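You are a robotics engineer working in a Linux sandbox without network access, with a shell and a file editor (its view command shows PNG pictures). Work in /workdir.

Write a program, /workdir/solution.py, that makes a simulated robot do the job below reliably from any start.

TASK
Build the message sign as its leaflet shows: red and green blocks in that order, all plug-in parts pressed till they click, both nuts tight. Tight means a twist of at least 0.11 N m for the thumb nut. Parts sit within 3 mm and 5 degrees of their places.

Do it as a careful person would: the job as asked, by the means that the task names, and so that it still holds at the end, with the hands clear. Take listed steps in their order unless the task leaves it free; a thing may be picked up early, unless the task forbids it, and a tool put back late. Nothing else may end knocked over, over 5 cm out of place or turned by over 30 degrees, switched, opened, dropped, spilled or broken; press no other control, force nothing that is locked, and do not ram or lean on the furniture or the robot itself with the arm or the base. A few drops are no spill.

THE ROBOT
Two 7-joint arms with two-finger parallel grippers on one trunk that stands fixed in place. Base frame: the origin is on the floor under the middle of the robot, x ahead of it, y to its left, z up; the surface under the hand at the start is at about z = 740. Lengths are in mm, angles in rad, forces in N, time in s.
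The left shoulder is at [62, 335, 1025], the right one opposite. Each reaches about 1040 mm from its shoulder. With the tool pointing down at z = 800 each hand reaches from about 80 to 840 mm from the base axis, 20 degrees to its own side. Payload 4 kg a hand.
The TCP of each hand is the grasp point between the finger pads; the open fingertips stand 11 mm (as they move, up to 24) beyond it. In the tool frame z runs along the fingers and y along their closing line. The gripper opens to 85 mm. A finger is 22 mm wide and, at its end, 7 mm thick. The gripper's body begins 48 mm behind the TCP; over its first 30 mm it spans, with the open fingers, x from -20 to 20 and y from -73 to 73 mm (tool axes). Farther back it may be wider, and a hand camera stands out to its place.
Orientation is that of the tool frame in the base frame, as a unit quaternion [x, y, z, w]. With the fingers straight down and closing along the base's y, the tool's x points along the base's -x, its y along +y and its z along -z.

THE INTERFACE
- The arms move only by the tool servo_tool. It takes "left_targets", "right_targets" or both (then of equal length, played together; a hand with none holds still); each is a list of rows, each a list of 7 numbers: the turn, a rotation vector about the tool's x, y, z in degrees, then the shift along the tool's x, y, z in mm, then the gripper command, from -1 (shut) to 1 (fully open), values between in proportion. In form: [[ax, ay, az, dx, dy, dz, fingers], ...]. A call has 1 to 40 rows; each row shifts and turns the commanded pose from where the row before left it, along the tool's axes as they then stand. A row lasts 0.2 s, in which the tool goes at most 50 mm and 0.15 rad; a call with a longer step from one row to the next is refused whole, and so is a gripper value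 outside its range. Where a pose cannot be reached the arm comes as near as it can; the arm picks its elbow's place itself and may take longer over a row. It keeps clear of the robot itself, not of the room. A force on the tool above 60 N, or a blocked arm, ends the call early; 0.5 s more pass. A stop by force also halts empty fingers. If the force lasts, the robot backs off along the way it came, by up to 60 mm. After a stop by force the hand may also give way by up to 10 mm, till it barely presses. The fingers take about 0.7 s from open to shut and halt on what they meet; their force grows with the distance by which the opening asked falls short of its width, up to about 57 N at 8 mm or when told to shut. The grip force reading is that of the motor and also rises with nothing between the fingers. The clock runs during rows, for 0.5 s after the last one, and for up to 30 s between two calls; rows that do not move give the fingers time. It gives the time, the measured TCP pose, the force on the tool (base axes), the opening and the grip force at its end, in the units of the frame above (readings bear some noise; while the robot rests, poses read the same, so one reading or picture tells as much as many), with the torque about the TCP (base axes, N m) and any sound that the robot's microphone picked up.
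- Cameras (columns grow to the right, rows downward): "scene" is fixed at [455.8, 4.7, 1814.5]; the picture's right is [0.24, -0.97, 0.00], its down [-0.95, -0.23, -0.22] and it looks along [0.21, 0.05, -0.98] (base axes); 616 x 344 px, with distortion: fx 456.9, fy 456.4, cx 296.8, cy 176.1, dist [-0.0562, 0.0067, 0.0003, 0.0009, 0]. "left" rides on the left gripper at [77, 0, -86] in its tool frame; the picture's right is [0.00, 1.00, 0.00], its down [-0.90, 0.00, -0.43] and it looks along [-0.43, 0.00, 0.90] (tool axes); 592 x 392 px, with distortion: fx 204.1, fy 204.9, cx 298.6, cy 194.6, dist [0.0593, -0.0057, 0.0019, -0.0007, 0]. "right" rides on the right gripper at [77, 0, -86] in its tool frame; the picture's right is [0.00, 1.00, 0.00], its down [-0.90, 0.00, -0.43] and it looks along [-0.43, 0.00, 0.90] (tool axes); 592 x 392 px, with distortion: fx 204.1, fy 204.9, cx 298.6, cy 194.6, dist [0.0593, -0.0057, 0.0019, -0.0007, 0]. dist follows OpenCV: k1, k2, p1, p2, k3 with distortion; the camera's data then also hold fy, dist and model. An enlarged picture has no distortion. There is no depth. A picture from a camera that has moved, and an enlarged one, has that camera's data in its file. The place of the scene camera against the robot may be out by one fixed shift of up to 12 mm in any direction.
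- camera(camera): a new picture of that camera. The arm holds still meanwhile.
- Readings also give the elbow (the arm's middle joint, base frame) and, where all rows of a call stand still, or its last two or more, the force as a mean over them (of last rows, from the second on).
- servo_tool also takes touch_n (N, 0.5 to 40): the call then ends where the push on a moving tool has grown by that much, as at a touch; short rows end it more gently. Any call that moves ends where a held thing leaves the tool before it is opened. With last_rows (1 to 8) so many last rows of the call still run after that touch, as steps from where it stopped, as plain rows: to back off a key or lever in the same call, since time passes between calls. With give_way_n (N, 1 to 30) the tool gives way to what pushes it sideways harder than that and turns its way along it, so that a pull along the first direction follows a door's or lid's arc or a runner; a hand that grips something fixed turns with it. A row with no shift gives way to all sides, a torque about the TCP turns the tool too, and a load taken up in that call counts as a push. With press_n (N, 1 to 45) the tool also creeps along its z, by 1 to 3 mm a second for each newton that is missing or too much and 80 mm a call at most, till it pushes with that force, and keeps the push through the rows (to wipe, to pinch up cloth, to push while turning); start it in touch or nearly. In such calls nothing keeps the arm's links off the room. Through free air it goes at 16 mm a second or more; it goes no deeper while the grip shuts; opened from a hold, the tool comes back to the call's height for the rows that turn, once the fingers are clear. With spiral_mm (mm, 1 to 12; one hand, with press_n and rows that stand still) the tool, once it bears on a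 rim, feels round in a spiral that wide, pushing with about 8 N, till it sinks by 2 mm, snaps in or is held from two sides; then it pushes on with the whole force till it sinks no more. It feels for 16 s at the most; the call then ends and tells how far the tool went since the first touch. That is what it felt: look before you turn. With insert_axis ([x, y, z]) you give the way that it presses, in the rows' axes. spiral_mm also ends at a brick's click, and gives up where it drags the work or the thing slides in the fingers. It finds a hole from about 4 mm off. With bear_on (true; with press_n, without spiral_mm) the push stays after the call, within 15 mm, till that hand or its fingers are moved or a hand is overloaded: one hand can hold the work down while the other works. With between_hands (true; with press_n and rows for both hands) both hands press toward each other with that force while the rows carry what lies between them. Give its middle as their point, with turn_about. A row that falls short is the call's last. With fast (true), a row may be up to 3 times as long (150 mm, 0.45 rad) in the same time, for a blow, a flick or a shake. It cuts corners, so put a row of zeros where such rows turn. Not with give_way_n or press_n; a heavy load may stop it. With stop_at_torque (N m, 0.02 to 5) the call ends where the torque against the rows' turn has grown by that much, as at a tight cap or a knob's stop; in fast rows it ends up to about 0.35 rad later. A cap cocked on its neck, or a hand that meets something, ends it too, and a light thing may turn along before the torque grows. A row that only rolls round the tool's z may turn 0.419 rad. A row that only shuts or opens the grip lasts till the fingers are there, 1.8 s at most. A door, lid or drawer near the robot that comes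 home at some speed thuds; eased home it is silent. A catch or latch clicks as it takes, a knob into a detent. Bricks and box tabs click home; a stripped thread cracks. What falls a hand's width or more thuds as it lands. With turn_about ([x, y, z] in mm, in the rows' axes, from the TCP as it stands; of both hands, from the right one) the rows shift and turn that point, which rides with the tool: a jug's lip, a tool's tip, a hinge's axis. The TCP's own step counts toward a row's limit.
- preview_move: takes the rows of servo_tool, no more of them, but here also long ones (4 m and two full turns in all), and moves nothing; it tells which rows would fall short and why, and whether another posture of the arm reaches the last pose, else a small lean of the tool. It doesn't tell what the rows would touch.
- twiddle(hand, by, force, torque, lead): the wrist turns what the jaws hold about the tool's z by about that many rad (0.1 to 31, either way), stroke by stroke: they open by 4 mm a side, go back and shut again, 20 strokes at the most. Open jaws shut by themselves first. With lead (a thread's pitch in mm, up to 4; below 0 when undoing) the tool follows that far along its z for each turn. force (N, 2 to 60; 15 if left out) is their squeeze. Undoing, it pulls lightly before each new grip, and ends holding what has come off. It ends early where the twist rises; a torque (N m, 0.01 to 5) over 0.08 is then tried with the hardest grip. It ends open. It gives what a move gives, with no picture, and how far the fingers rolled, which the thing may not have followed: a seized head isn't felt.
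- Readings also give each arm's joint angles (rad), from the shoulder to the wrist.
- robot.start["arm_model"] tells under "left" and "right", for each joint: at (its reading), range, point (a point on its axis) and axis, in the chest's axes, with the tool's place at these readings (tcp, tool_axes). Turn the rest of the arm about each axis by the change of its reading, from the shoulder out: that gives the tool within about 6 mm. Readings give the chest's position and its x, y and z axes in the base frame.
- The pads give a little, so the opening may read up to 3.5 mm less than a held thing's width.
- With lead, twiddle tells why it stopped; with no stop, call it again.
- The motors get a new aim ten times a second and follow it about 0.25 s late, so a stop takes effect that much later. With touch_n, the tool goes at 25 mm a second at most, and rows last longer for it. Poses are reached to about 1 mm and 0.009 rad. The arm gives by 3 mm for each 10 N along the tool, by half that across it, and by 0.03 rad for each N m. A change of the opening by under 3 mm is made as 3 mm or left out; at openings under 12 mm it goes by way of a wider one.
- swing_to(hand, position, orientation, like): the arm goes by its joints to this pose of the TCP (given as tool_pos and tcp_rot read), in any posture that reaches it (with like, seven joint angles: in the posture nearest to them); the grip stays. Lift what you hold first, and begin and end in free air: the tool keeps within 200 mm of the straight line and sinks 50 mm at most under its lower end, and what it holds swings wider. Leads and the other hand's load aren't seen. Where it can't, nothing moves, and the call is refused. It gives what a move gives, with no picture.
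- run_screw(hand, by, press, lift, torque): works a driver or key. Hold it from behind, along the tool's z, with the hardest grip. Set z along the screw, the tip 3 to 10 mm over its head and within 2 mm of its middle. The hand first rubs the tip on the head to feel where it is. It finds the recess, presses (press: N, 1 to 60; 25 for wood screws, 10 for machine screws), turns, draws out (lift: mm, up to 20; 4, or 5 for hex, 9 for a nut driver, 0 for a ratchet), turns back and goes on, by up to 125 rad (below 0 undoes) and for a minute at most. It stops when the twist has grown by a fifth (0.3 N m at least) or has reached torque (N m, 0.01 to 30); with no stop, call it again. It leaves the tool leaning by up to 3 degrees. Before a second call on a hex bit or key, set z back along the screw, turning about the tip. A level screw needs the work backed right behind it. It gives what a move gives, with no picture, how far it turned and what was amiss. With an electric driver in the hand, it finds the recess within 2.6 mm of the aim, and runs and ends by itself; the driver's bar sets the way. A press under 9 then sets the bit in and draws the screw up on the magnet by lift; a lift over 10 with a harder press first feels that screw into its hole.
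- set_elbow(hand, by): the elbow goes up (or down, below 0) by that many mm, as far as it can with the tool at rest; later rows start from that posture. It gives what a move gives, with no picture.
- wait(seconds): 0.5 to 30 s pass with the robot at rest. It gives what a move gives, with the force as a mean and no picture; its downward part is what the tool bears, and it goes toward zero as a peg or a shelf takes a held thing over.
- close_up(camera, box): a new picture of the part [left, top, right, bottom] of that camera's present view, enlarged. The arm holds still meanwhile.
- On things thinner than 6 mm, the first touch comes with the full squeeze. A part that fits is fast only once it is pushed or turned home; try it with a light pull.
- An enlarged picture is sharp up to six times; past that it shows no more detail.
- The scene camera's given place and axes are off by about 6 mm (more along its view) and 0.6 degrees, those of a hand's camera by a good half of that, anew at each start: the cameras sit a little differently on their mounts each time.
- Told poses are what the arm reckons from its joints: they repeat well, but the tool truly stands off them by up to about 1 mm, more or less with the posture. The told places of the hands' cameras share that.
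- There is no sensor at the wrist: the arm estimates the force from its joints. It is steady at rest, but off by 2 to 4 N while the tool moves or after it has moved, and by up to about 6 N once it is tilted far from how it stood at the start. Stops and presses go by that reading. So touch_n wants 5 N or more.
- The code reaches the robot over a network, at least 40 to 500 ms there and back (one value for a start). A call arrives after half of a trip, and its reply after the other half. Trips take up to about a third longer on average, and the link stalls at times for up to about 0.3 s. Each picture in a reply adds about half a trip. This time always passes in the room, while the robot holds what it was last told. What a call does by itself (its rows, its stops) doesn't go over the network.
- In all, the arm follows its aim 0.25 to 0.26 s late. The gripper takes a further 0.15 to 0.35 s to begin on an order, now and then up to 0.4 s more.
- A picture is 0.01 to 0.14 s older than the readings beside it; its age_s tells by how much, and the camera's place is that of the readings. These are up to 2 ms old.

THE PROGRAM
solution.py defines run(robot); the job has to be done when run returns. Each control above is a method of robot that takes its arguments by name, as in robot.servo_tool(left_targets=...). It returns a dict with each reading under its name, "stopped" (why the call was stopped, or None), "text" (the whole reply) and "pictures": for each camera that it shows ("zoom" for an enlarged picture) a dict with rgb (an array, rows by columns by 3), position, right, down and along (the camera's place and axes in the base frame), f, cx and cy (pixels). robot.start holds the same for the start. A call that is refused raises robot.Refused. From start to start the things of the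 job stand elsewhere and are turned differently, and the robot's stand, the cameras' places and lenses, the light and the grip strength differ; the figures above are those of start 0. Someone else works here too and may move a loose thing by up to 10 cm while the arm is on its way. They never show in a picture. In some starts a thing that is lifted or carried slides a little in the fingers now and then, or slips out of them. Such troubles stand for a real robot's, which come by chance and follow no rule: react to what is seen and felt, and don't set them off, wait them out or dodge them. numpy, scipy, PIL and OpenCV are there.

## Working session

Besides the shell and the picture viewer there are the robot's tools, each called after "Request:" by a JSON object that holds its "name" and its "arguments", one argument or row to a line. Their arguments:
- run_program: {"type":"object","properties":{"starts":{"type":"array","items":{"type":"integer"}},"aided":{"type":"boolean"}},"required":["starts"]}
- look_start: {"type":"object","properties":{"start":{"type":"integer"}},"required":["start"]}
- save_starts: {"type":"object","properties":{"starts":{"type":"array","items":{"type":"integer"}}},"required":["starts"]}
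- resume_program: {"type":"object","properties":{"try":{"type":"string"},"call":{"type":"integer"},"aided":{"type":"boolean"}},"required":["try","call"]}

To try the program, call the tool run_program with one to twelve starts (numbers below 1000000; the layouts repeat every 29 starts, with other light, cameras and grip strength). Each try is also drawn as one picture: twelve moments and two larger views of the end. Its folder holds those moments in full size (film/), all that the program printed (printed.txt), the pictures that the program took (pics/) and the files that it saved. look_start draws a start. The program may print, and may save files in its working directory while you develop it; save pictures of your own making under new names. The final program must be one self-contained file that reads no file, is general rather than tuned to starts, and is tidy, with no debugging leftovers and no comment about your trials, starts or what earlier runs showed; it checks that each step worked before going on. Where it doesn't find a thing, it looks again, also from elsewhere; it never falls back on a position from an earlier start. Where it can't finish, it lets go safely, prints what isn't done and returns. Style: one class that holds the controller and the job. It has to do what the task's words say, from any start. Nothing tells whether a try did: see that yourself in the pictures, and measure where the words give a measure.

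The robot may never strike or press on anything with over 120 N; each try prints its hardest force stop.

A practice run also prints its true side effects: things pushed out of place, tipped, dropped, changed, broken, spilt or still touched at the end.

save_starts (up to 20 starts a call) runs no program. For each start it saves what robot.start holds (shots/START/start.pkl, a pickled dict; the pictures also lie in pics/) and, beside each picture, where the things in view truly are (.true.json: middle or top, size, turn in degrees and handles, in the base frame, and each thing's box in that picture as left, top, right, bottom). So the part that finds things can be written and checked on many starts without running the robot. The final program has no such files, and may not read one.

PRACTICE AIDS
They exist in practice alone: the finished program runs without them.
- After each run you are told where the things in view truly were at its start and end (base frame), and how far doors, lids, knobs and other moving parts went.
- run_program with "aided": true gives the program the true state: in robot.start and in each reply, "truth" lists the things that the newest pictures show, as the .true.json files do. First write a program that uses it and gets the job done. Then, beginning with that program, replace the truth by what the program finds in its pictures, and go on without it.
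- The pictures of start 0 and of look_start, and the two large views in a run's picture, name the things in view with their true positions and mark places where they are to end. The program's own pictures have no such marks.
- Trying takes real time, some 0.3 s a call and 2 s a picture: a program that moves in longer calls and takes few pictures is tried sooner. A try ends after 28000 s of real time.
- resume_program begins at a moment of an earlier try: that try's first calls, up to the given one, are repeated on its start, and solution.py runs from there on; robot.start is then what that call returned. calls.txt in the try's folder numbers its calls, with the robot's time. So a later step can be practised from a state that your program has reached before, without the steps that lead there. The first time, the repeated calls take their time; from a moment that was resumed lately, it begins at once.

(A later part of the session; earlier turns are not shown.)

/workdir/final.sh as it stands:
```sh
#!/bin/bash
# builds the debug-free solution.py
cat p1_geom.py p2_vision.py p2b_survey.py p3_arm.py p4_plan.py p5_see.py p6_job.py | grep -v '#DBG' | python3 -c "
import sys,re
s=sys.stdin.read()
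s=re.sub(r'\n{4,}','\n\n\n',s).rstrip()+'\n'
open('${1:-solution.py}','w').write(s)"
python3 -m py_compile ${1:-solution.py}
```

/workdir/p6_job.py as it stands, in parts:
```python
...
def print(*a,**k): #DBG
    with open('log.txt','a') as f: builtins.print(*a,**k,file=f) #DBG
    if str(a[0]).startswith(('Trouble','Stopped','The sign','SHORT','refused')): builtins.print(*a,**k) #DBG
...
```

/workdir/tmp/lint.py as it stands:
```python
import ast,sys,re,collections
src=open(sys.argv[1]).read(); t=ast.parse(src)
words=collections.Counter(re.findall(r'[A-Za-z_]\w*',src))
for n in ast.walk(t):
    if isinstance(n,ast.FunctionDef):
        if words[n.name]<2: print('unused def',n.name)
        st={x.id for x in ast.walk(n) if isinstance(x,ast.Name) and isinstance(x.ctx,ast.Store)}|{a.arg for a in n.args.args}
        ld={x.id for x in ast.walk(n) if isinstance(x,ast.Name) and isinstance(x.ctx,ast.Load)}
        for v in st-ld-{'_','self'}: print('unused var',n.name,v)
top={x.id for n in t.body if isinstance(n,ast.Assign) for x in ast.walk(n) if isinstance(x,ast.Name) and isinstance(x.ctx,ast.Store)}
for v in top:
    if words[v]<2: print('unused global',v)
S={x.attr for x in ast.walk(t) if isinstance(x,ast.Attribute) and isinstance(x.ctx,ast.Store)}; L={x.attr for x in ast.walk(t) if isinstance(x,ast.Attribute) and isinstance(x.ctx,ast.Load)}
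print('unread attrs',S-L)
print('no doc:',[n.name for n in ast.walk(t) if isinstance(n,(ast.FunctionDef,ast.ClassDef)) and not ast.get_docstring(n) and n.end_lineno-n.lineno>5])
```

```bash
cd /workdir && sed -n 560,960p solution.py
```

```text
    paper, dark = ramp(green, 4.8, 5.0) * grey, ramp(green, 4.5, 4.2)
    return {
        "mat": ramp(abs(green - red - 0.31), 0.2, 0.12) * ramp(abs(green - blue - 0.27), 0.2, 0.12)
        * ramp(grain, 0.035, 0.015) * (1 - dark),
        "paper": paper,
        "dark": dark,
        "holder": paper,
        "red": ramp(red - green, 0.0, 0.3) * ramp(green - blue, 0.6, 0.35),
        "green": ramp(grain, 0.015, 0.04) * ramp(green - np.maximum(red, blue), 0.02, 0.12),
        "card": 3.5 * ramp(blue - green, -0.02, 0.12) * ramp(blue - red, 0.2, 0.35),
        "buzzer": ramp(green, 4.85, 4.5) * grey,
        "nut": ramp(green - blue, 0.35, 0.6) * ramp(red - green, -0.25, -0.05) * ramp(red - green, 0.7, 0.5),
    }


def ring_mean(values, inner, outer):
    reach = int(outer / CELL)
    radius = CELL * np.hypot(*np.mgrid[-reach:reach + 1, -reach:reach + 1])
    kernel = np.float32((radius >= inner) & (radius <= outer))
    return cv2.filter2D(np.float32(values), -1, kernel / kernel.sum(), borderType=cv2.BORDER_CONSTANT)


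def footprint(kind, pose, margin=0.0):
    """The cells of the table's grid that a part covers."""
    local = apply(np.linalg.inv(pose), GRID)
    return np.all(np.abs(local[..., :2]) < np.array(PARTS[kind]["size"][:2]) / 2 + margin, -1)


def at_cells(values, points):
    cells = np.clip((points[..., :2] - GRID[0, 0, :2]) / CELL + 0.5, 0, np.array(values.shape) - 1).astype(int)
    return values[cells[..., 0], cells[..., 1]]


def table_maps(views):
    """For each place of the table, how much it looks like the mat, like paper and like each kind of small part."""
    sights = [from_above(view, GRID) for view in views]
    aside = np.array([np.where(seen, np.linalg.norm(GRID[..., :2] - view["pose"][:2, 3], axis=2), np.inf)
                      for view, (_, seen) in zip(views, sights)])
    maps = dict.fromkeys((*GROUNDS, *SMALL), 0)
    for number, (colours, seen) in enumerate(sights):
        shade = shades(colours)
        for kind in GROUNDS:
            maps[kind] = maps[kind] + shade[kind] * seen * (aside.argmin(0) == number)
        for kind, (filled, clear) in SMALL.items():
            like = np.minimum(ring_mean(shade[kind] * seen, 0, filled), 1) - ring_mean(shade[kind], clear, clear + 6)
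            like *= ramp(ring_mean(shade["mat"] * seen, clear + 2, clear + 12), 0.1, 0.75)
            maps[kind] = np.maximum(maps[kind], like * seen * (aside[number] < aside.min(0) + 130))
    return maps


def peaks(likeness):
    """The places of the table's grid that stand out, best first."""
    likeness = likeness.copy()
    while likeness.max() > 0.25:
        place = GRID[np.unravel_index(np.argmax(likeness), likeness.shape)]
        yield place[:2]
        likeness[np.linalg.norm(GRID - place, axis=2) < 30] = 0


def find_long(kind, views, taken):
    """The pose of a long part in the survey, outside the cells that are taken, or None."""
    part = PARTS[kind]
    middle = level(*GRID.mean((0, 1))[:2], TABLE + part["lies"])
    for yaws in (np.arange(66, 114, 1.5), np.arange(0, 180, 1.5)):
        pose, score = search(part, views, middle, (300, 520), yaws, 2.5, lambda places: ~at_cells(taken, places))
        if score > 0.3:
            return pose
    return None


def identify(kind, views, spot, others):
    """How a fallen part lies near a spot, away from the others of its kind: posture, pose and how well it shows.
    A part with few edges is only sought where two views show its colour."""

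    def allowed(places):
        free = np.ones(GRID.shape[:2], bool)
        if kind in ("buzzer", "card", "nut"):
            sights = [from_above(view, GRID + UP * (places[0, 0, 2] - 3 - GRID[0, 0, 2])) for view in views]
            free = sum(morph(ring_mean(shades(colours)[kind] * seen, 0, 5) > 0.6, cv2.MORPH_DILATE, 13)
                       for colours, seen in sights) > 1
        for other in others:
            free &= np.linalg.norm(GRID[..., :2] - other[:2, 3], axis=2) > 0.7 * PARTS[kind]["size"][0]
        return at_cells(free, places)

    for askew in (False, True):
        found = [(posture, *locate_fallen(posture, views, spot, allowed, askew))
                 for posture in PARTS if posture.split()[-1] == kind]
        best = max(found, key=lambda match: match[2])
        if best[2] > 0.97:
            break
    return best


def read_strip(view, scale):
    """The colours of the blocks in the leaflet's picture of the sign from above, from left to right, or None.
    That is a long bar of clear colours, black all round. The scale is in pixels to a millimetre."""
    colours = cv2.GaussianBlur(np.float32(view["rgb"]), (0, 0), 0.9 * scale)
    bright = colours.min(2) > np.percentile(colours.min(2), 70)
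    red, green, blue = np.moveaxis(np.log(colours / np.median(colours[bright], 0) + 0.03), -1, 0)
    is_red = (red - green > 0.25) & (green - blue < 0.25)
    is_green = (green - red > 0.25) & (green - blue > 0.1)
    lit = morph(morph(is_red | is_green, cv2.MORPH_CLOSE, 4 * scale), cv2.MORPH_OPEN, 6 * scale)
    count, labels = cv2.connectedComponents(np.uint8(lit))
    for label in range(1, count):
        bar = labels == label
        places = np.argwhere(bar)[:, ::-1]
        _, sides, axes = np.linalg.svd(places - places.mean(0), full_matrices=False)
        along = places @ axes[0] * np.sign(axes[0, 0])
        rim = morph(bar, cv2.MORPH_DILATE, 6 * scale) & ~bar
        if 95 < np.ptp(along) / scale < 190 and 5 < sides[0] / sides[1] < 7.5 and np.percentile(green[rim], 85) < -0.68:
            bins = np.digitize(along, np.linspace(along.min(), along.max(), len(SLOTS) + 1)[1:-1])
            shares = np.bincount(bins, is_red[bar] * 1.0 - is_green[bar]) / np.maximum(np.bincount(bins), 1)
            if np.abs(shares).min() > 0.65:
                return ["red" if share > 0 else "green" for share in shares]
    return None


def by_label(view, pose):
    """A block's pose with its y toward a labelled side, where the pins are, or None if the view leaves doubt."""
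    eye = apply(np.linalg.inv(pose), view["pose"][:3, 3])
    side = 90 * np.floor(np.degrees(np.arctan2(eye[1], eye[0])) / 90)
    spots = [[(19, y, z) for y in row for z in (8, 9, 10)] for row in ((-6, -2, 2, 6), (-16, -14, 14, 16))]
    shade = []
    for yaw in (side, side + 90):
        middle, ends = sample(view, np.float32(view["rgb"].mean(2)), apply(pose @ spin(yaw), spots))[0].mean(1)
        shade.append(middle / ends)
    if min(shade) > 0.8 or np.ptp(shade) < 0.15:
        return None
    return pose @ spin(side + 90 * np.argmin(shade) - 90)


def unknown_things(maps, known):
    """Points on whatever is neither mat nor a known part. With no mat in front of it, it is beyond the table's
    edge. What is bulky and has no mat behind it stands at the back: the leaflet slopes up, a dark panel is upright."""
    mat, paper, dark = (maps[ground] > 0.5 for ground in GROUNDS)
    mat = morph(mat, cv2.MORPH_OPEN, 3)
    other = morph(~mat & ~known, cv2.MORPH_OPEN, 3)
    beyond, behind = np.cumsum(mat, 0) == 0, np.cumsum(mat[::-1], 0)[::-1] == 0
    bulky = morph(morph(other & ~beyond, cv2.MORPH_CLOSE, 5), cv2.MORPH_OPEN, 15)
    labels = cv2.connectedComponents(np.uint8(bulky))[1]
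    standing = np.isin(labels, labels[bulky & behind])
    upright = standing & morph(dark, cv2.MORPH_DILATE, 15) & ~morph(paper, cv2.MORPH_DILATE, 31)
    height = np.where(beyond, -5, np.maximum(1.7 * CELL * np.cumsum(standing, 0), np.where(upright, 150, 10)))
    return np.dstack([GRID[..., :2], TABLE + height])[::3, ::3][other[::3, ::3]]


def tops(kind):
    """Points on the upper faces of a part."""
    length, width, height = PARTS[kind]["size"]
    faces = [(0, 0, length, width, height)]
    if kind == "plate":
        faces += [(x, 0, 5, 5, z) for x in (-STUD, STUD) for z in (STUD_TOP / 2, STUD_TOP)]
    if kind == "rest":
        faces = [(0, 0, length, width, 3)] + [(x, 0, 10, width, height) for x in (-RAIL, RAIL)]
    if kind == "surround":
        faces = [(0, y, length, 4, z) for y in (-27, 27) for z in (height / 2, height)]
        faces += [(x, 0, 26, width, height) for x in (-159, 159)]
    return np.array([(along + x, across + y, z) for along, across, length, width, z in faces
                     for x in np.linspace(-length / 2, length / 2, int(length / 5) + 2)
                     for y in np.linspace(-width / 2, width / 2, int(width / 5) + 2)])


def clearance(points, pose, boxes):
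    """The least distance from the points to boxes that are given in the frame of a pose, up to 30 mm."""
    local = apply(np.linalg.inv(pose), points[np.abs(points[:, :2] - pose[:2, 3]).max(1) < 230])
    least = 30.0
    for middle, half in boxes:
        beyond = np.abs(local - middle) - half
        gaps = np.linalg.norm(np.maximum(beyond, 0), axis=1) + np.minimum(beyond.max(1), 0)
        least = gaps.min(initial=least)
    return least


# The robot and the job

TOPS = {kind: tops(kind) for kind in PARTS}
SWEEP = {"plate": [((0, 0, 20), (172, 29, 20))], "rest": [((0, 0, 10), (110, 36, 10)), ((0, 0, 17), (172, 29, 3))]}
CRUISE = TABLE + 100
# The views of a block that calibrate a camera: the tool's roll, the distance, the tilt off the tool's axis, its lean.
CALIBRATION = ((-90, 180, 15, 0), (-90, 300, 25, 0), (0, 300, 5, 0), (0, 180, 32, 0), (0, 200, 20, 22),
               (90, 200, 20, 22), (90, 180, 15, 0), (90, 300, 25, 0))
PITCH = 0.8
TWIST = 0.18  # N m; a nut is tight from 0.11 on
GIVE = 0.17  # mm that the arm yields across the tool for each newton
PRESSES = ((12, 22, 33, 45), (12, 22, 33, 45, 45, None), (12, 22, 33, 45, 45, None, None, None))
RETRIES = ((0, 0), (-0.7, 0), (0.7, 0), (0, 0), (0, 0.7), (0, -0.7), (-1.4, 0), (1.4, 0))  # mm beside a seat
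Grasp = namedtuple("Grasp", "merit hand yaw tool width opening")


class Trouble(Exception):
    """A step did not work."""


class Thing:
    """Something that lies on the table."""

    def __init__(self, kind, pose):
        self.kind, self.pose = kind, pose


class Job:
    """Controls both arms and builds the sign."""

    def __init__(self, robot):
        self.robot, self.now, self.heard = robot, robot.start, ""
        # The commanded poses and grips, and the hands whose aim may have crept since they touched something.
        self.aim = {hand: self.measured(hand) for hand in HANDS}
        self.fingers, self.touched = {hand: 1.0 for hand in HANDS}, set()
        # The steps of the build, those that are done, the plate, and the pose of the sign.
        self.steps, self.built, self.plate, self.sign = [], [], None, None
        # The loose things, points on all else, where long parts belong, and where one was sought in vain.
        self.things, self.unknown, self.homes, self.doubtful, self.surveys = [], None, {}, [], 0
        # The part in a hand, its pose in the tool now and when it was taken, the grasp and the jaws' gap.
        self.held, self.hold, self.taken, self.grasp, self.gap = {}, {}, None, None, 0.0
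        # The part that is to be sought, the last one of each kind that has slipped, and where a last look failed.
        self.fallen, self.slipped, self.unseen = None, {}, np.eye(4)
        # What has been moved only to reach something, and has to go back.
        self.pulled, self.pulled_for, self.borrowed = {}, None, None
        # Each camera's lens, its told place on the tool and the fix to that; each arm's build.
        self.lens, self.mount, self.mounts, self.fix, self.shoulder, self.roll_sign = {}, {}, {}, {}, {}, {}
        for hand in HANDS:
            picture = robot.start["pictures"][hand]
            self.lens[hand] = {key: picture.get(key) for key in ("f", "fy", "cx", "cy", "dist")}
            self.lens[hand]["size"] = picture["rgb"].shape[1::-1]
            self.note_mount(hand, told_pose(picture))
            self.fix[hand] = np.eye(4)
            arm = robot.start["arm_model"][hand]
            shoulder, elbow, wrist = np.array(arm["point"])[[1, 3, 5]]
            self.shoulder[hand] = shoulder + robot.start["chest position"]
            self.roll_sign[hand] = np.sign(np.dot(arm["axis"][6], arm["tcp"] - wrist))
            self.arm_length = np.linalg.norm(elbow - shoulder) + np.linalg.norm(wrist - elbow)
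            self.hand_length = np.linalg.norm(arm["tcp"] - wrist)

    # Moving the arms

    def measured(self, hand):
        return frame(self.now[hand + "_tool_pos"], Rotation.from_quat(self.now[hand + "_tcp_rot"]).as_matrix())

    def note_mount(self, hand, told):
        """The tool's readings are noisy, so the camera's place on it is the median over all its pictures."""
        mount = np.linalg.inv(self.measured(hand)) @ told
        self.mounts.setdefault(hand, []).append([mount[:3, 3], turn_of(mount[:3, :3])])
        position, rotation = np.median(self.mounts[hand], 0)
        self.mount[hand] = frame(position, turn(rotation))

    def to_wrist(self, hand, pose):
        return pose[:3, 3] - self.hand_length * pose[:3, 2] - self.shoulder[hand]

    def bearing(self, hand, pose):
        x, y, _ = self.to_wrist(hand, pose)
        return np.degrees(np.arctan2(y, x))

    def winding(self, hand, pose):
        """About how far the last joint is rolled from its middle at a pose."""
        return wrap(180 + self.bearing(hand, pose) - yaw_and_lean(pose)[0])

    def slack(self, hand, pose):
        """How much farther the arm could stretch from a pose."""
        return self.arm_length - np.linalg.norm(self.to_wrist(hand, pose))

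    def reaches(self, hand, pose, margin=12.0):
        return margin <= self.slack(hand, pose) <= 480 and abs(self.winding(hand, pose)) <= 155

    def rows_to(self, hand, start, goal, step, roll=None):
        """Servo rows along a straight line, turning the way that is nearest to roll, and the pose they end at."""
        (yaw0, lean0), (yaw1, lean1) = yaw_and_lean(start), yaw_and_lean(goal)
        swing = wrap(yaw1 - yaw0)
        if roll is not None:
            swing += 360 * np.round((roll - swing) / 360)
        shift = goal[:3, 3] - start[:3, 3]
        count = int(max(np.linalg.norm(shift) / step, (abs(swing) + np.linalg.norm(lean1 - lean0)) / 8.0)) + 1
        rows, last = [], start
        for share in np.arange(1, count + 1) / count:
            pose = tool_pose(start[:3, 3] + share * shift, yaw0 + share * swing, lean0 + share * (lean1 - lean0))
            change = np.linalg.inv(last) @ pose
            rotation, slide = np.round(turn_of(change[:3, :3]), 1), np.round(change[:3, 3], 1)
            rows.append([*rotation.tolist(), *slide.tolist(), self.fingers[hand]])
            last = last @ frame(slide, turn(rotation))
        return rows, last

    def move(self, hand, *goals, step=45.0, rest=0, in_touch=False, **options):
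        """Takes the tool through the goals, with the wrist rolling the way that it has room for, and tells whether
        it arrived. In touch with something, the arm gives and may end off its aim."""
        rows, last, still = [], self.aim[hand], [[0, 0, 0, 0, 0, 0, self.fingers[hand]]]
        wound = np.degrees(self.now[hand + "_joint angles"][6]) * self.roll_sign[hand]
        for goal in goals:
            roll = None
            if abs(wrap(yaw_and_lean(goal)[0] - yaw_and_lean(last)[0])) > 12 or distance(goal, last) > 150:
                roll = wound - self.winding(hand, goal) + self.bearing(hand, goal) - self.bearing(hand, last)
                wound = self.winding(hand, goal)
            more, last = self.rows_to(hand, last, goal, step, roll)
            rows += (still if rows else []) + more
        rows += still * rest
        start, self.heard = self.aim[hand], ""
        for first in range(0, len(rows), 40):
            self.now = self.robot.servo_tool(**{hand + "_targets": rows[first:first + 40]}, **options)
            self.heard += self.now["text"]
            if self.now["stopped"]:
                break
        if not (options or in_touch or self.now["stopped"]) and distance(last, self.measured(hand)) > 2.5:
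            self.now = self.robot.servo_tool(**{hand + "_targets": still * 5})
            self.heard += self.now["text"]
        actual, stopped = self.measured(hand), self.now["stopped"] or ""
        arrived = not stopped and (in_touch or distance(last, actual) < 4 and angle(last, actual) < 1.5)
        if in_touch or not arrived or "press_n" in options:
            self.touched.update(HANDS)
        if "row's line" in stopped or "press_n" in options and "now the measured one" not in self.heard:
            way = last[:3, 3] - start[:3, 3] if stopped else last[:3, 2]
            self.aim[hand] = shifted(last, way * (way @ (actual - last)[:3, 3]) / (way @ way))
        else:
            self.aim[hand] = last if arrived else actual
        if "left the tool" in stopped and hand in self.held:
            self.lose(hand)
        return arrived

    def lose(self, hand):
        """Notes where a part has slipped out of a hand."""
        kind = self.held.pop(hand).kind
        pose = self.measured(hand) @ self.hold[hand] @ spin(-self.grasp.yaw)
        self.fallen = self.slipped[kind.split()[-1]] = Thing(kind, pose)
        raise Trouble(f"the {NAMES[kind]} slipped")

    def raised(self, hand, pose, height):
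        """The pose lifted to a height and, where the arm is too short for that, drawn in toward the shoulder."""
        pose = shifted(pose, UP * max(0.0, height - pose[2, 3]))
        x, y, z = self.to_wrist(hand, pose)
        room = np.sqrt((self.arm_length - 6) ** 2 - z ** 2)
        return shifted(pose, np.array([x, y, 0]) * min(0.0, room / np.hypot(x, y) - 1))

    def swing(self, hand, goal, like):
        """Goes to a pose by the joints. That also renews the arm's own aim, which creeps after every touch."""
        try:
            self.now = self.robot.swing_to(hand=hand, position=goal[:3, 3].tolist(), like=list(like),
                                           orientation=Rotation.from_matrix(goal[:3, :3]).as_quat().tolist())
        except self.robot.Refused:
            return
        self.aim[hand] = self.measured(hand) if self.now["stopped"] else goal

    def travel(self, hand, goal, opening=None):
        """Goes to a pose over the top of everything on the table, once the other hand is out of the way."""
        self.park(HANDS[hand == "left"])
        self.rise(hand, CRUISE)
        if opening:
            self.fingers[hand] = opening / 42.5 - 1
        above = self.raised(hand, goal, CRUISE)
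        self.move(hand, above)
        if hand in self.touched:
            self.swing(hand, above, self.now[hand + "_joint angles"])
            self.touched.remove(hand)
        if distance(self.aim[hand], goal) > 1:
            self.move(hand, goal)

    def rise(self, hand, height):
        if self.aim[hand][2, 3] < height - 5:
            self.move(hand, self.raised(hand, self.aim[hand], height))

    def park(self, hand):
        """Takes a hand up to its own side, clear of the table and of the other hand."""
        side = 1 if hand == "left" else -1
        spot = tool_pose((430, side * 520, 1000), -side * 90)
        if distance(self.aim[hand], spot) > 10:
            self.rise(hand, CRUISE + 40)
            self.move(hand, spot)
            self.swing(hand, spot, (-0.45, 0.3, 0, 1.6, 0, 1.2, -1.1))

    def settle(self, hand, goal, shift=0.6, tilt=0.35):
        """Moves exactly to a pose. The joints stick on very short ways, so a miss is mended by a new approach."""
        self.move(hand, goal, step=20)
        for side in (1, -1, 1):
            actual = self.measured(hand)
            if np.linalg.norm(actual[:2, 3] - goal[:2, 3]) < shift and angle(actual, goal) < tilt:
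                break
            self.move(hand, shifted(goal @ frame((0, 0, 0), turn((side, side, 2 * side))), (-6, 6 * side, 14)))
            self.move(hand, goal, step=20)

    def grip(self, hand, opening):
        self.fingers[hand] = float(np.clip(opening / 42.5 - 1, -1, 1))
        self.now = self.robot.servo_tool(**{hand + "_targets": [[0, 0, 0, 0, 0, 0, self.fingers[hand]]]})
        return self.now[hand + "_finger_gap"]

    def shoot(self, hand, points=None, box=None):
        """A picture from a hand's camera, enlarged to these points, with its true place and the hand's outline."""
        size = np.array([0, 0, *self.lens[hand]["size"]])
        box = size if box is None else np.tile(size[2:], 2) * box
        if points is not None:
            eye = self.measured(hand) @ self.mount[hand] @ self.fix[hand]
            pixels = project(dict(self.lens[hand], pose=eye), points)
            box = np.clip([*pixels.min(0), *pixels.max(0)], [0, 0, 40, 40], [*(size[2:] - 40), *size[2:]])
        picture = self.robot.close_up(camera=hand, box=[int(round(side)) for side in box])["pictures"]["zoom"]
        told = told_pose(picture)
        self.note_mount(hand, told)
        tool = told @ np.linalg.inv(self.mount[hand])
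        boxes = [(tool @ frame(middle), np.add(half, 1.0))
                 for middle, half in hand_boxes(np.clip(self.now[hand + "_finger_gap"], 0, 85))[:-1]]
        return dict(picture, told=told, pose=told @ self.fix[hand], tool=tool, boxes=boxes)

    def viewpoint(self, hand, point, span, yaw, tilt, lean=(0, 0)):
        """The tool's pose that has a point this far from the camera and this far off the tool's axis."""
        pose = tool_pose((0, 0, 0), yaw, lean)
        sight = pose[:3, :3] @ turn((0, -tilt, 0)) @ UP
        return shifted(pose, np.asarray(point, float) - span * sight - (pose @ self.mount[hand])[:3, 3])
```

```bash
cd /workdir && cat p5_see.py | grep -v '#DBG'; sed -n 960,975p solution.py
```

```text
    # Looking

    def scan(self):
        """Views of the whole table from above; each scan is taken from a little elsewhere."""
        x, y = ((625, 0), (570, -60), (610, 50))[self.surveys % 3]
        self.surveys += 1
        views = []
        for hand, yaw, places in (("right", 90, (-450, -280, -110, 20)), ("left", -90, (380, 210, 40))):
            for place in places:
                self.travel(hand, tool_pose((x, place + y, 1000), yaw, leaning(0, 8)))
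                views.append(dict(self.shoot(hand, box=(0.12, 0, 0.88, 0.77)), hand=hand))
        return views

    def take_stock(self, views, wanted):
        """Lists the wanted parts that the views show, and notes what else stands on the table."""
        views = [dict(view, pose=view["told"] @ self.fix[view["hand"]]) for view in views]
        maps = table_maps(views)
        things = [thing for thing in self.things if thing.kind == "rest" and self.built]
        taken = footprint("plate", self.sign, 4) if self.built else np.zeros(GRID.shape[:2], bool)
        if self.fallen in self.things and self.fallen.kind in SMALL:
            things.append(self.fallen)
            taken |= footprint(self.fallen.kind, self.fallen.pose, 8)
        for kind in ("surround", "plate", "board", "bezel", "window"):
            pose = find_long(kind, views, taken) if kind in wanted else None
            if pose is not None:
                things.append(Thing(kind, pose))
                taken |= footprint(kind, pose, 4)
                if not self.built:
                    self.homes[kind] = pose
                    things += [Thing("rest", shifted(pose, -14 * UP))] if PARTS[kind]["lies"] else []
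        for kind in SMALL:
            likeness = maps[kind] * ~taken
            for place in self.doubtful:
                likeness[np.linalg.norm(GRID[..., :2] - place, axis=2) < 25] *= 0.5
            count = (wanted.count(kind) or kind == "holder") - sum(thing.kind == kind for thing in things)
            for place, _ in zip(peaks(likeness), range(count)):
                pose = level(*place, TABLE)
                if PARTS[kind]["period"]:
                    above = min(views, key=lambda view: np.linalg.norm(view["pose"][:2, 3] - place))
                    pose = search(OUTLINES[kind], [above], pose, (14, 14), range(0, 180, 6), 1.0)[0]
                things.append(Thing(kind, pose))
                taken |= np.linalg.norm(GRID[..., :2] - place, axis=2) < SMALL[kind][0] + 4
        known = morph(taken, cv2.MORPH_DILATE, 11)
        for thing in things:
            known |= footprint(thing.kind, thing.pose, 14)
        self.things, self.unknown = things, unknown_things(maps, known)
        self.plate = next((thing for thing in things if thing.kind == "plate"), self.plate)
        return maps

    def read_leaflet(self, maps):
        """The order of the blocks, read from the leaflet that stands behind the parts."""
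        back = self.unknown[self.unknown[:, 2] > TABLE + 15]
        paper = back[at_cells(maps["paper"], back) > 0.5]
        middle = np.median(paper[:, 1]) if len(paper) else 0.0
        foot = back[np.abs(back[:, 1] - middle) < 120, 0].min(initial=1000)
        for aside, span in ((-50, 340), (60, 300), (-140, 280), (0, 420)):
            hand = "left" if middle + aside > 0 else "right"
            point = np.array((foot + 40, middle + aside, TABLE + 45))
            self.travel(hand, self.viewpoint(hand, point, span, 180, 8, leaning(0, 55)))
            view = self.shoot(hand, box=(0.18, 0, 0.82, 0.62))
            order = read_strip(view, view["f"] / span)
            if order:
                return order
        raise Trouble("the leaflet could not be read")

    def is_free(self, hand, pose, cloud):
        surveyed = GRID[0, 0, 1] + 75 < pose[1, 3] < GRID[0, -1, 1] - 75
        return surveyed and self.reaches(hand, pose) and clearance(cloud, pose, hand_boxes(85)) > 15

    def calibration_poses(self, hand, block):
        """Poses that show a block from all sides, leaning more where they are out of reach."""
        top, cloud, poses = block.pose[:3, 3] + 14 * UP, self.cloud(), []
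        ahead = self.outward(hand, top)
        for roll, span, tilt, lean in CALIBRATION:
            options = [self.viewpoint(hand, top, span, 180 + ahead + roll, tilt, leaning(ahead, lean + more))
                       for more in (0, 8, 16, 24)]
            poses += [pose for pose in options if self.is_free(hand, pose, cloud)][:1]
        return poses

    def calibration_cost(self, hand, block):
        """Low for a block that can be seen from many sides and lies at a middling reach."""
        slack = self.slack(hand, block.pose @ grasp_of(block.kind))
        return abs(slack - 170) / 500 - len(self.calibration_poses(hand, block))

    def calibrate(self, hand, block):
        """Finds how the camera sits on its hand from views of one block from all sides."""
        part, views, marks, guess = PARTS[block.kind], [], [], block.pose
        dots = around((0, 0, 14), 17)
        for pose in self.calibration_poses(hand, block):
            self.travel(hand, pose)
            view = self.shoot(hand, around(guess[:3, 3] + 14 * UP, 38))
            rough, _ = search(part, [view], guess, (18, 18), np.arange(0, 90, 3), 0.5)
            rough = level(*rough[:3, 3], yaw_of(guess) + wrap(yaw_of(rough) - yaw_of(guess), 90))
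            pose, agree = fit(part, [view], rough, (3, 3, 3, 2, 2, 3), spans=(1.0, 0.6, 0.4))
            if agree > 0.7:
                guess = guess if views else level(*pose[:2, 3], TABLE, yaw_of(pose))
                views.append(view)
                marks.append(project(view, apply(pose, dots)))
        if len(views) < 6:
            return False

        def misses(x):
            fix, place = frame(x[:3], turn(x[3:6])), level(x[6], x[7], TABLE, x[8])
            return np.concatenate([(project(dict(view, pose=view["told"] @ fix), apply(place, dots)) - mark).ravel()
                                   * distance(view["told"], place) / view["f"]
                                   for view, mark in zip(views, marks)] + [x[:3] / 30, x[3:6] / 4])

        best = least_squares(misses, [0] * 6 + [*guess[:2, 3], yaw_of(guess)], loss="soft_l1", f_scale=0.3)
        if np.percentile(np.abs(best.fun), 90) > 0.8:
            return False
        self.fix[hand] = frame(best.x[:3], turn(best.x[3:6]))
        return True

    def viewpoints(self, kind, pose, span, best_slant):
        """Free poses from which a part shows well, each from another side and if possible all of one hand. A block
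        is seen across a corner."""
        top, cloud, options = pose[:3, 3] + PARTS[kind]["size"][2] * UP, self.cloud(), []
        block = kind in BLOCKS
        for hand in HANDS:
            ahead = self.outward(hand, top)
            for lean, roll, tilt in product((0, 15, 30, 45), range(-120, 121, 15), (15, 34) if block else (15,)):
                tool = self.viewpoint(hand, top, span, 180 + ahead + roll, tilt, leaning(ahead, lean))
                eye = (tool @ self.mount[hand])[:3, 3] - top
                side = np.degrees(np.arctan2(eye[1], eye[0]))
                slant = np.degrees(np.arccos(eye[2] / np.linalg.norm(eye)))
                cost = abs(slant - best_slant) + lean / 8 + abs(roll) / 30 + distance(tool, self.aim[hand]) / 60
                if block:
                    cost += abs(wrap(side - yaw_of(pose) - 45, 90))
                if is_long(kind):
                    cost += abs(wrap(180 + ahead + roll - yaw_of(pose) - 90, 180)) / 2
                if self.is_free(hand, tool, cloud):
                    options.append((cost, side, hand, tool))
        options.sort(key=lambda option: option[0])
        used = []
        for _, side, hand, tool in sorted(options, key=lambda option: option[2] != options[0][2]):
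            if len(used) < 3 and all(abs(wrap(side - other)) > 50 for other in used):
                used.append(side)
                yield hand, tool

    def inspect(self, thing):
        """Looks closely at a part where it was last seen, and corrects its pose."""
        kind, span = thing.kind, 270 if is_long(thing.kind) else 185
        for hand, tool in self.viewpoints(kind, thing.pose, span, 36 if kind in BLOCKS else 12):
            self.travel(hand, tool, 85)
            view = self.shoot(hand, apply(thing.pose, corners(kind, 32)))
            pose, shows = locate(kind, view, thing.pose, 24, 6 if is_long(kind) else PARTS[kind]["period"] / 2)
            if shows > PARTS[kind].get("shows", SHOWS):
                thing.pose = pose
                if kind == "board" and locate(kind, view, pose @ spin(180), 3, 0)[1] > shows + 0.03:
                    thing.pose = pose @ spin(180)
                if kind not in BLOCKS:
                    return
                labelled = by_label(view, pose)
                if labelled is not None:
                    thing.pose = labelled
                    return
        self.doubtful.append(thing.pose[:2, 3])
        self.fallen = thing
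        raise Trouble(f"the {NAMES[kind]} is not where it was seen")

    def find_fallen(self, kind, spot):
        """Looks from three sides for a part that has fallen near a spot, with what could be mistaken for it
        blanked out. Returns it as it lies, or None."""
        spot, views = level(*spot[:2, 3], TABLE, yaw_of(spot)), []
        known = [(built, self.seat(built, x)) for built, x in self.built]
        known += [(thing.kind, thing.pose) for thing in self.things
                  if thing.kind == kind or is_long(kind) and is_long(thing.kind) and thing.kind != "rest"]
        for hand, tool in self.viewpoints(kind, spot, 320 if is_long(kind) else 270, 22):
            self.travel(hand, tool, 85)
            views.append(self.shoot(hand, apply(spot, corners(kind, STRAY))))
            views[-1]["boxes"] += [body(*thing, 1.5) for thing in known]
        if len(views) < 2:
            return None
        posture, pose, shows = identify(kind, views, spot, [pose for other, pose in known if other == kind])
        if lies_level(posture, pose, 0):
            pose = level(*pose[:2, 3], TABLE, yaw_of(pose))
        enough = 0.67 if is_long(kind) or kind in BLOCKS or posture == "toppled nut" else 0.55
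        return Thing(posture, pose) if shows > enough + 0.08 * (posture in BLOCKS) else None

    def sign_model(self):
        """The edges that the sign shows as it now stands."""
        kinds = [kind for kind, _ in self.built]
        top = next((kind for kind in ("bezel", "surround", "board") if kind in kinds), "plate")
        part = PARTS[top]
        edges = edges_in((1, 0, -1), panel(24)) if top == "surround" else part["edges"]
        edges = edges + part["seat"] * np.eye(9)[2]
        for kind, x in self.built:
            if top == "board" and not is_long(kind):
                own = PARTS[kind]["edges"][::7] + (x, 0, PARTS[kind]["seat"], *[0] * 6)
                edges = np.vstack([edges[np.abs(edges[:, 0] - x) > PARTS[kind]["size"][0] / 2], own])
        return dict(part, edges=edges, size=(*part["size"][:2], part["seat"] + part["size"][2]))

    def refit_sign(self, view):
        """Corrects the sign's pose from a view, and tells whether it was there. It may have been dragged, and the
        blocks' dots also match one row off, so the places round the last one are tried too."""
        boxes = [body(kind, shifted(self.seat(kind, x), -UP)) for kind, x in self.built if not is_long(kind)]
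        guess, views = level(*self.sign[:2, 3], TABLE, yaw_of(self.sign)), [dict(view, boxes=view["boxes"] + boxes)]
        model = self.sign_model()
        sign, agree = fit(model, views, guess, (2, 2, 0.3, 0.1, 0.1, 0.3))
        if agree < 0.92:
            others = [fit(model, views, guess, (5, 5, 0.3, 0.1, 0.1, 1), spans=(5, 2.5, 1, 0.5))]
            others += [fit(model, views, sign @ level(*shift, 0), (2, 2, 0.3, 0.1, 0.1, 1))
                       for shift in product((-DOT_PITCH, 0, DOT_PITCH), repeat=2)]
            best = max(others, key=lambda found: found[1])
            sign, agree = best if best[1] > agree + 0.08 else (sign, agree)
        if agree > 0.5:
            self.sign = sign
        return agree > 0.5

    def find_sign(self, hand):
        """Looks for the sign all round the place where it was."""
        kind = next((kind for kind in ("bezel", "surround") if (kind, 0) in self.built), "plate")
        outer = dict(PARTS[kind], edges=PARTS[kind]["edges"][:len(panel(0))])
        last = level(*self.sign[:2, 3], TABLE, yaw_of(self.sign))
        for aside in (0, 60, -60):
            spot = self.viewpoint(hand, last[:3, 3] + (0, aside, 0), 330, 180, 0, leaning(0, 15))
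            self.travel(hand, self.raised(hand, spot, 0))
            view = self.shoot(hand, apply(last, corners("plate", 130)))
            pose, shows = locate(kind, view, shifted(last, UP * PARTS[kind]["seat"]), 115, 20, outer)
            self.sign = level(*pose[:2, 3], TABLE, yaw_of(pose))
            if shows > 0.3 and self.refit_sign(view):
                return
        self.sign = last
        raise Trouble("the sign is not where it was")

    def note_hold(self, hand):
        """Measures how a part sits in the fingers while it still lies on the table, where its height is known."""
        kind, guess = self.held[hand].kind, self.measured(hand) @ self.hold[hand]
        view = self.shoot(hand, apply(guess, corners(kind, 12)))
        guess = view["tool"] @ self.hold[hand]
        doubt = (1.5, 0.5, 0.1, 0.2, 0.2, 0.5 if PARTS[kind]["period"] else 0.01)
        pose, agree = fit(PARTS[kind], [view], guess, doubt)
        if agree > 0.4:
            self.hold[hand] = np.linalg.inv(view["tool"]) @ pose
        self.taken = self.hold[hand]

    def note_slide(self, hand, also=np.empty((0, 3))):
        """Measures how far the part has slid in the fingers. Returns the view, which also takes in some points, or
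        None if the part is no longer held straight."""
        kind = self.held[hand].kind
        part, pose = PARTS[kind], self.measured(hand) @ self.hold[hand]
        view = self.shoot(hand, np.vstack([apply(pose, corners(kind, 12)), also]))
        doubt = (1, 0.5, 1, 0.5, 1, 0.4) if is_long(kind) else (0.2, 0.3, 2, 0.5, 0.7, 0.5 if part["period"] else 0.01)
        guess = view["tool"] @ self.taken
        fits = [(slid, *fit(part, [view], shifted(guess, -slid * UP), doubt)) for slid in (0, 3, 6, 9)]
        _, pose, agree = max(fits, key=lambda found: found[2] - found[0] / 100)
        if agree < (0.75 if kind in BLOCKS else 0.4):
            return None
        self.hold[hand] = np.linalg.inv(view["tool"]) @ pose
        return dict(view, boxes=view["boxes"] + [body(kind, pose)])

    def sight(self, hand, x):
        """Measures in one picture how the part is held and where the sign stands. Tells whether that was there."""
        kind = self.held[hand].kind
        view = self.note_slide(hand, apply(self.sign, corners("plate", 8) if is_long(kind) else around((x, 0, 18), 60)))
        if not view:
            raise Trouble(f"the {NAMES[kind]} has shifted in the fingers")
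        found = self.refit_sign(view)
        if found and kind == "nut":
            self.sign = shifted(self.sign, stud_offset(view, self.seat(kind, x)[:3, 3]))
        return found

    def check(self, hand, kind, x, turned):
        """Makes sure in a picture that a part sits in its place. A long part lies level at the height of its seat
        only with both studs through it, and so it also shows where the sign now stands."""
        farther, yaw, lean = (80, 180, 15) if is_long(kind) else (0, yaw_and_lean(self.aim[hand])[0], 0)
        for attempt, (span, tilt) in enumerate(((170, 25), (200, 10), (150, 32))):
            if attempt and not is_long(kind):
                self.find_sign(hand)
            seat = self.seat(kind, x)
            spot = self.viewpoint(hand, seat[:3, 3], span + farther, yaw, tilt, leaning(0, lean))
            self.travel(hand, self.raised(hand, spot, 0), 85)
            view = self.shoot(hand, apply(seat, corners(kind, 30)))
            if attempt and is_long(kind):
                seat = locate(kind, view, seat, 14, 5)[0]
            pose, agree = fit(PARTS[kind], [view], seat, (2, 2, 2, 1, 1, 2), spans=(3, 2, 1, 0.5))
            miss = np.linalg.inv(seat) @ pose
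            if is_long(kind):
                along = PARTS[kind]["edges"][:, 0]
                agree = min(agreement(PARTS[kind], [view], pose, end * along > 125) for end in (-1, 1))
            if agree > 0.5 and np.linalg.norm(miss[:3, 3]) < 3:
                if is_long(kind):
                    self.sign = level(*pose[:2, 3], TABLE, yaw_of(pose))
                return
        if is_long(kind):
            self.fallen = Thing(kind, self.seat(kind, x, turned - self.grasp.yaw))
        raise Trouble(f"the {NAMES[kind]} does not show in its place")

        return shifted(pose, np.asarray(point, float) - span * sight - (pose @ self.mount[hand])[:3, 3])

    def outward(self, hand, point):
        x, y = np.asarray(point)[:2] - self.shoulder[hand][:2]
        return np.degrees(np.arctan2(y, x))

    # Planning

    def cloud(self, *without):
        """Points on top of all that stands on the table."""
        placed = [(thing.kind, thing.pose) for thing in self.things if thing not in without]
        placed += [(kind, self.seat(kind, x)) for kind, x in self.built]
        return np.vstack([self.unknown] + [apply(pose, TOPS[kind]) for kind, pose in placed])

    def seat(self, kind, x, turned=0.0):
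        return self.sign @ level(x, 0, PARTS[kind]["seat"], turned)
```

```bash
cd /workdir && python3 - <<'EOF'
s=open('p5_see.py').read()
old="""                if not self.built:
                    self.homes[kind] = pose
"""
new="""                if not self.built or kind not in self.homes:
                    self.homes[kind] = pose
"""
assert s.count(old)==1
open('p5_see.py','w').write(s.replace(old,new))
s=open('p2b_survey.py').read()
open('p2b_survey.py','w').write('\n'+s)
EOF
./final.sh && diff tmp/bak5/solution.py solution.py; python3 tmp/lint.py solution.py; awk 'length>120' solution.py; python3 - <<'EOF'
import re
s=open('/workdir/solution.py').read()
print([m.group(1) for m in re.finditer(r'[^\n]\n\n?(def \w+|class \w+)',s)], re.findall(r'open\(|pickle|truth|DBG',s))
EOF
mkdir -p tmp/bak6 && cp p*.py solution.py tmp/bak6/
```

```text
537a538
> 
1177c1178
<                 if not self.built:
---
>                 if not self.built or kind not in self.homes:
unread attrs set()
no doc: ['allowed', '__init__']
['def turn', 'def outline'] []
```

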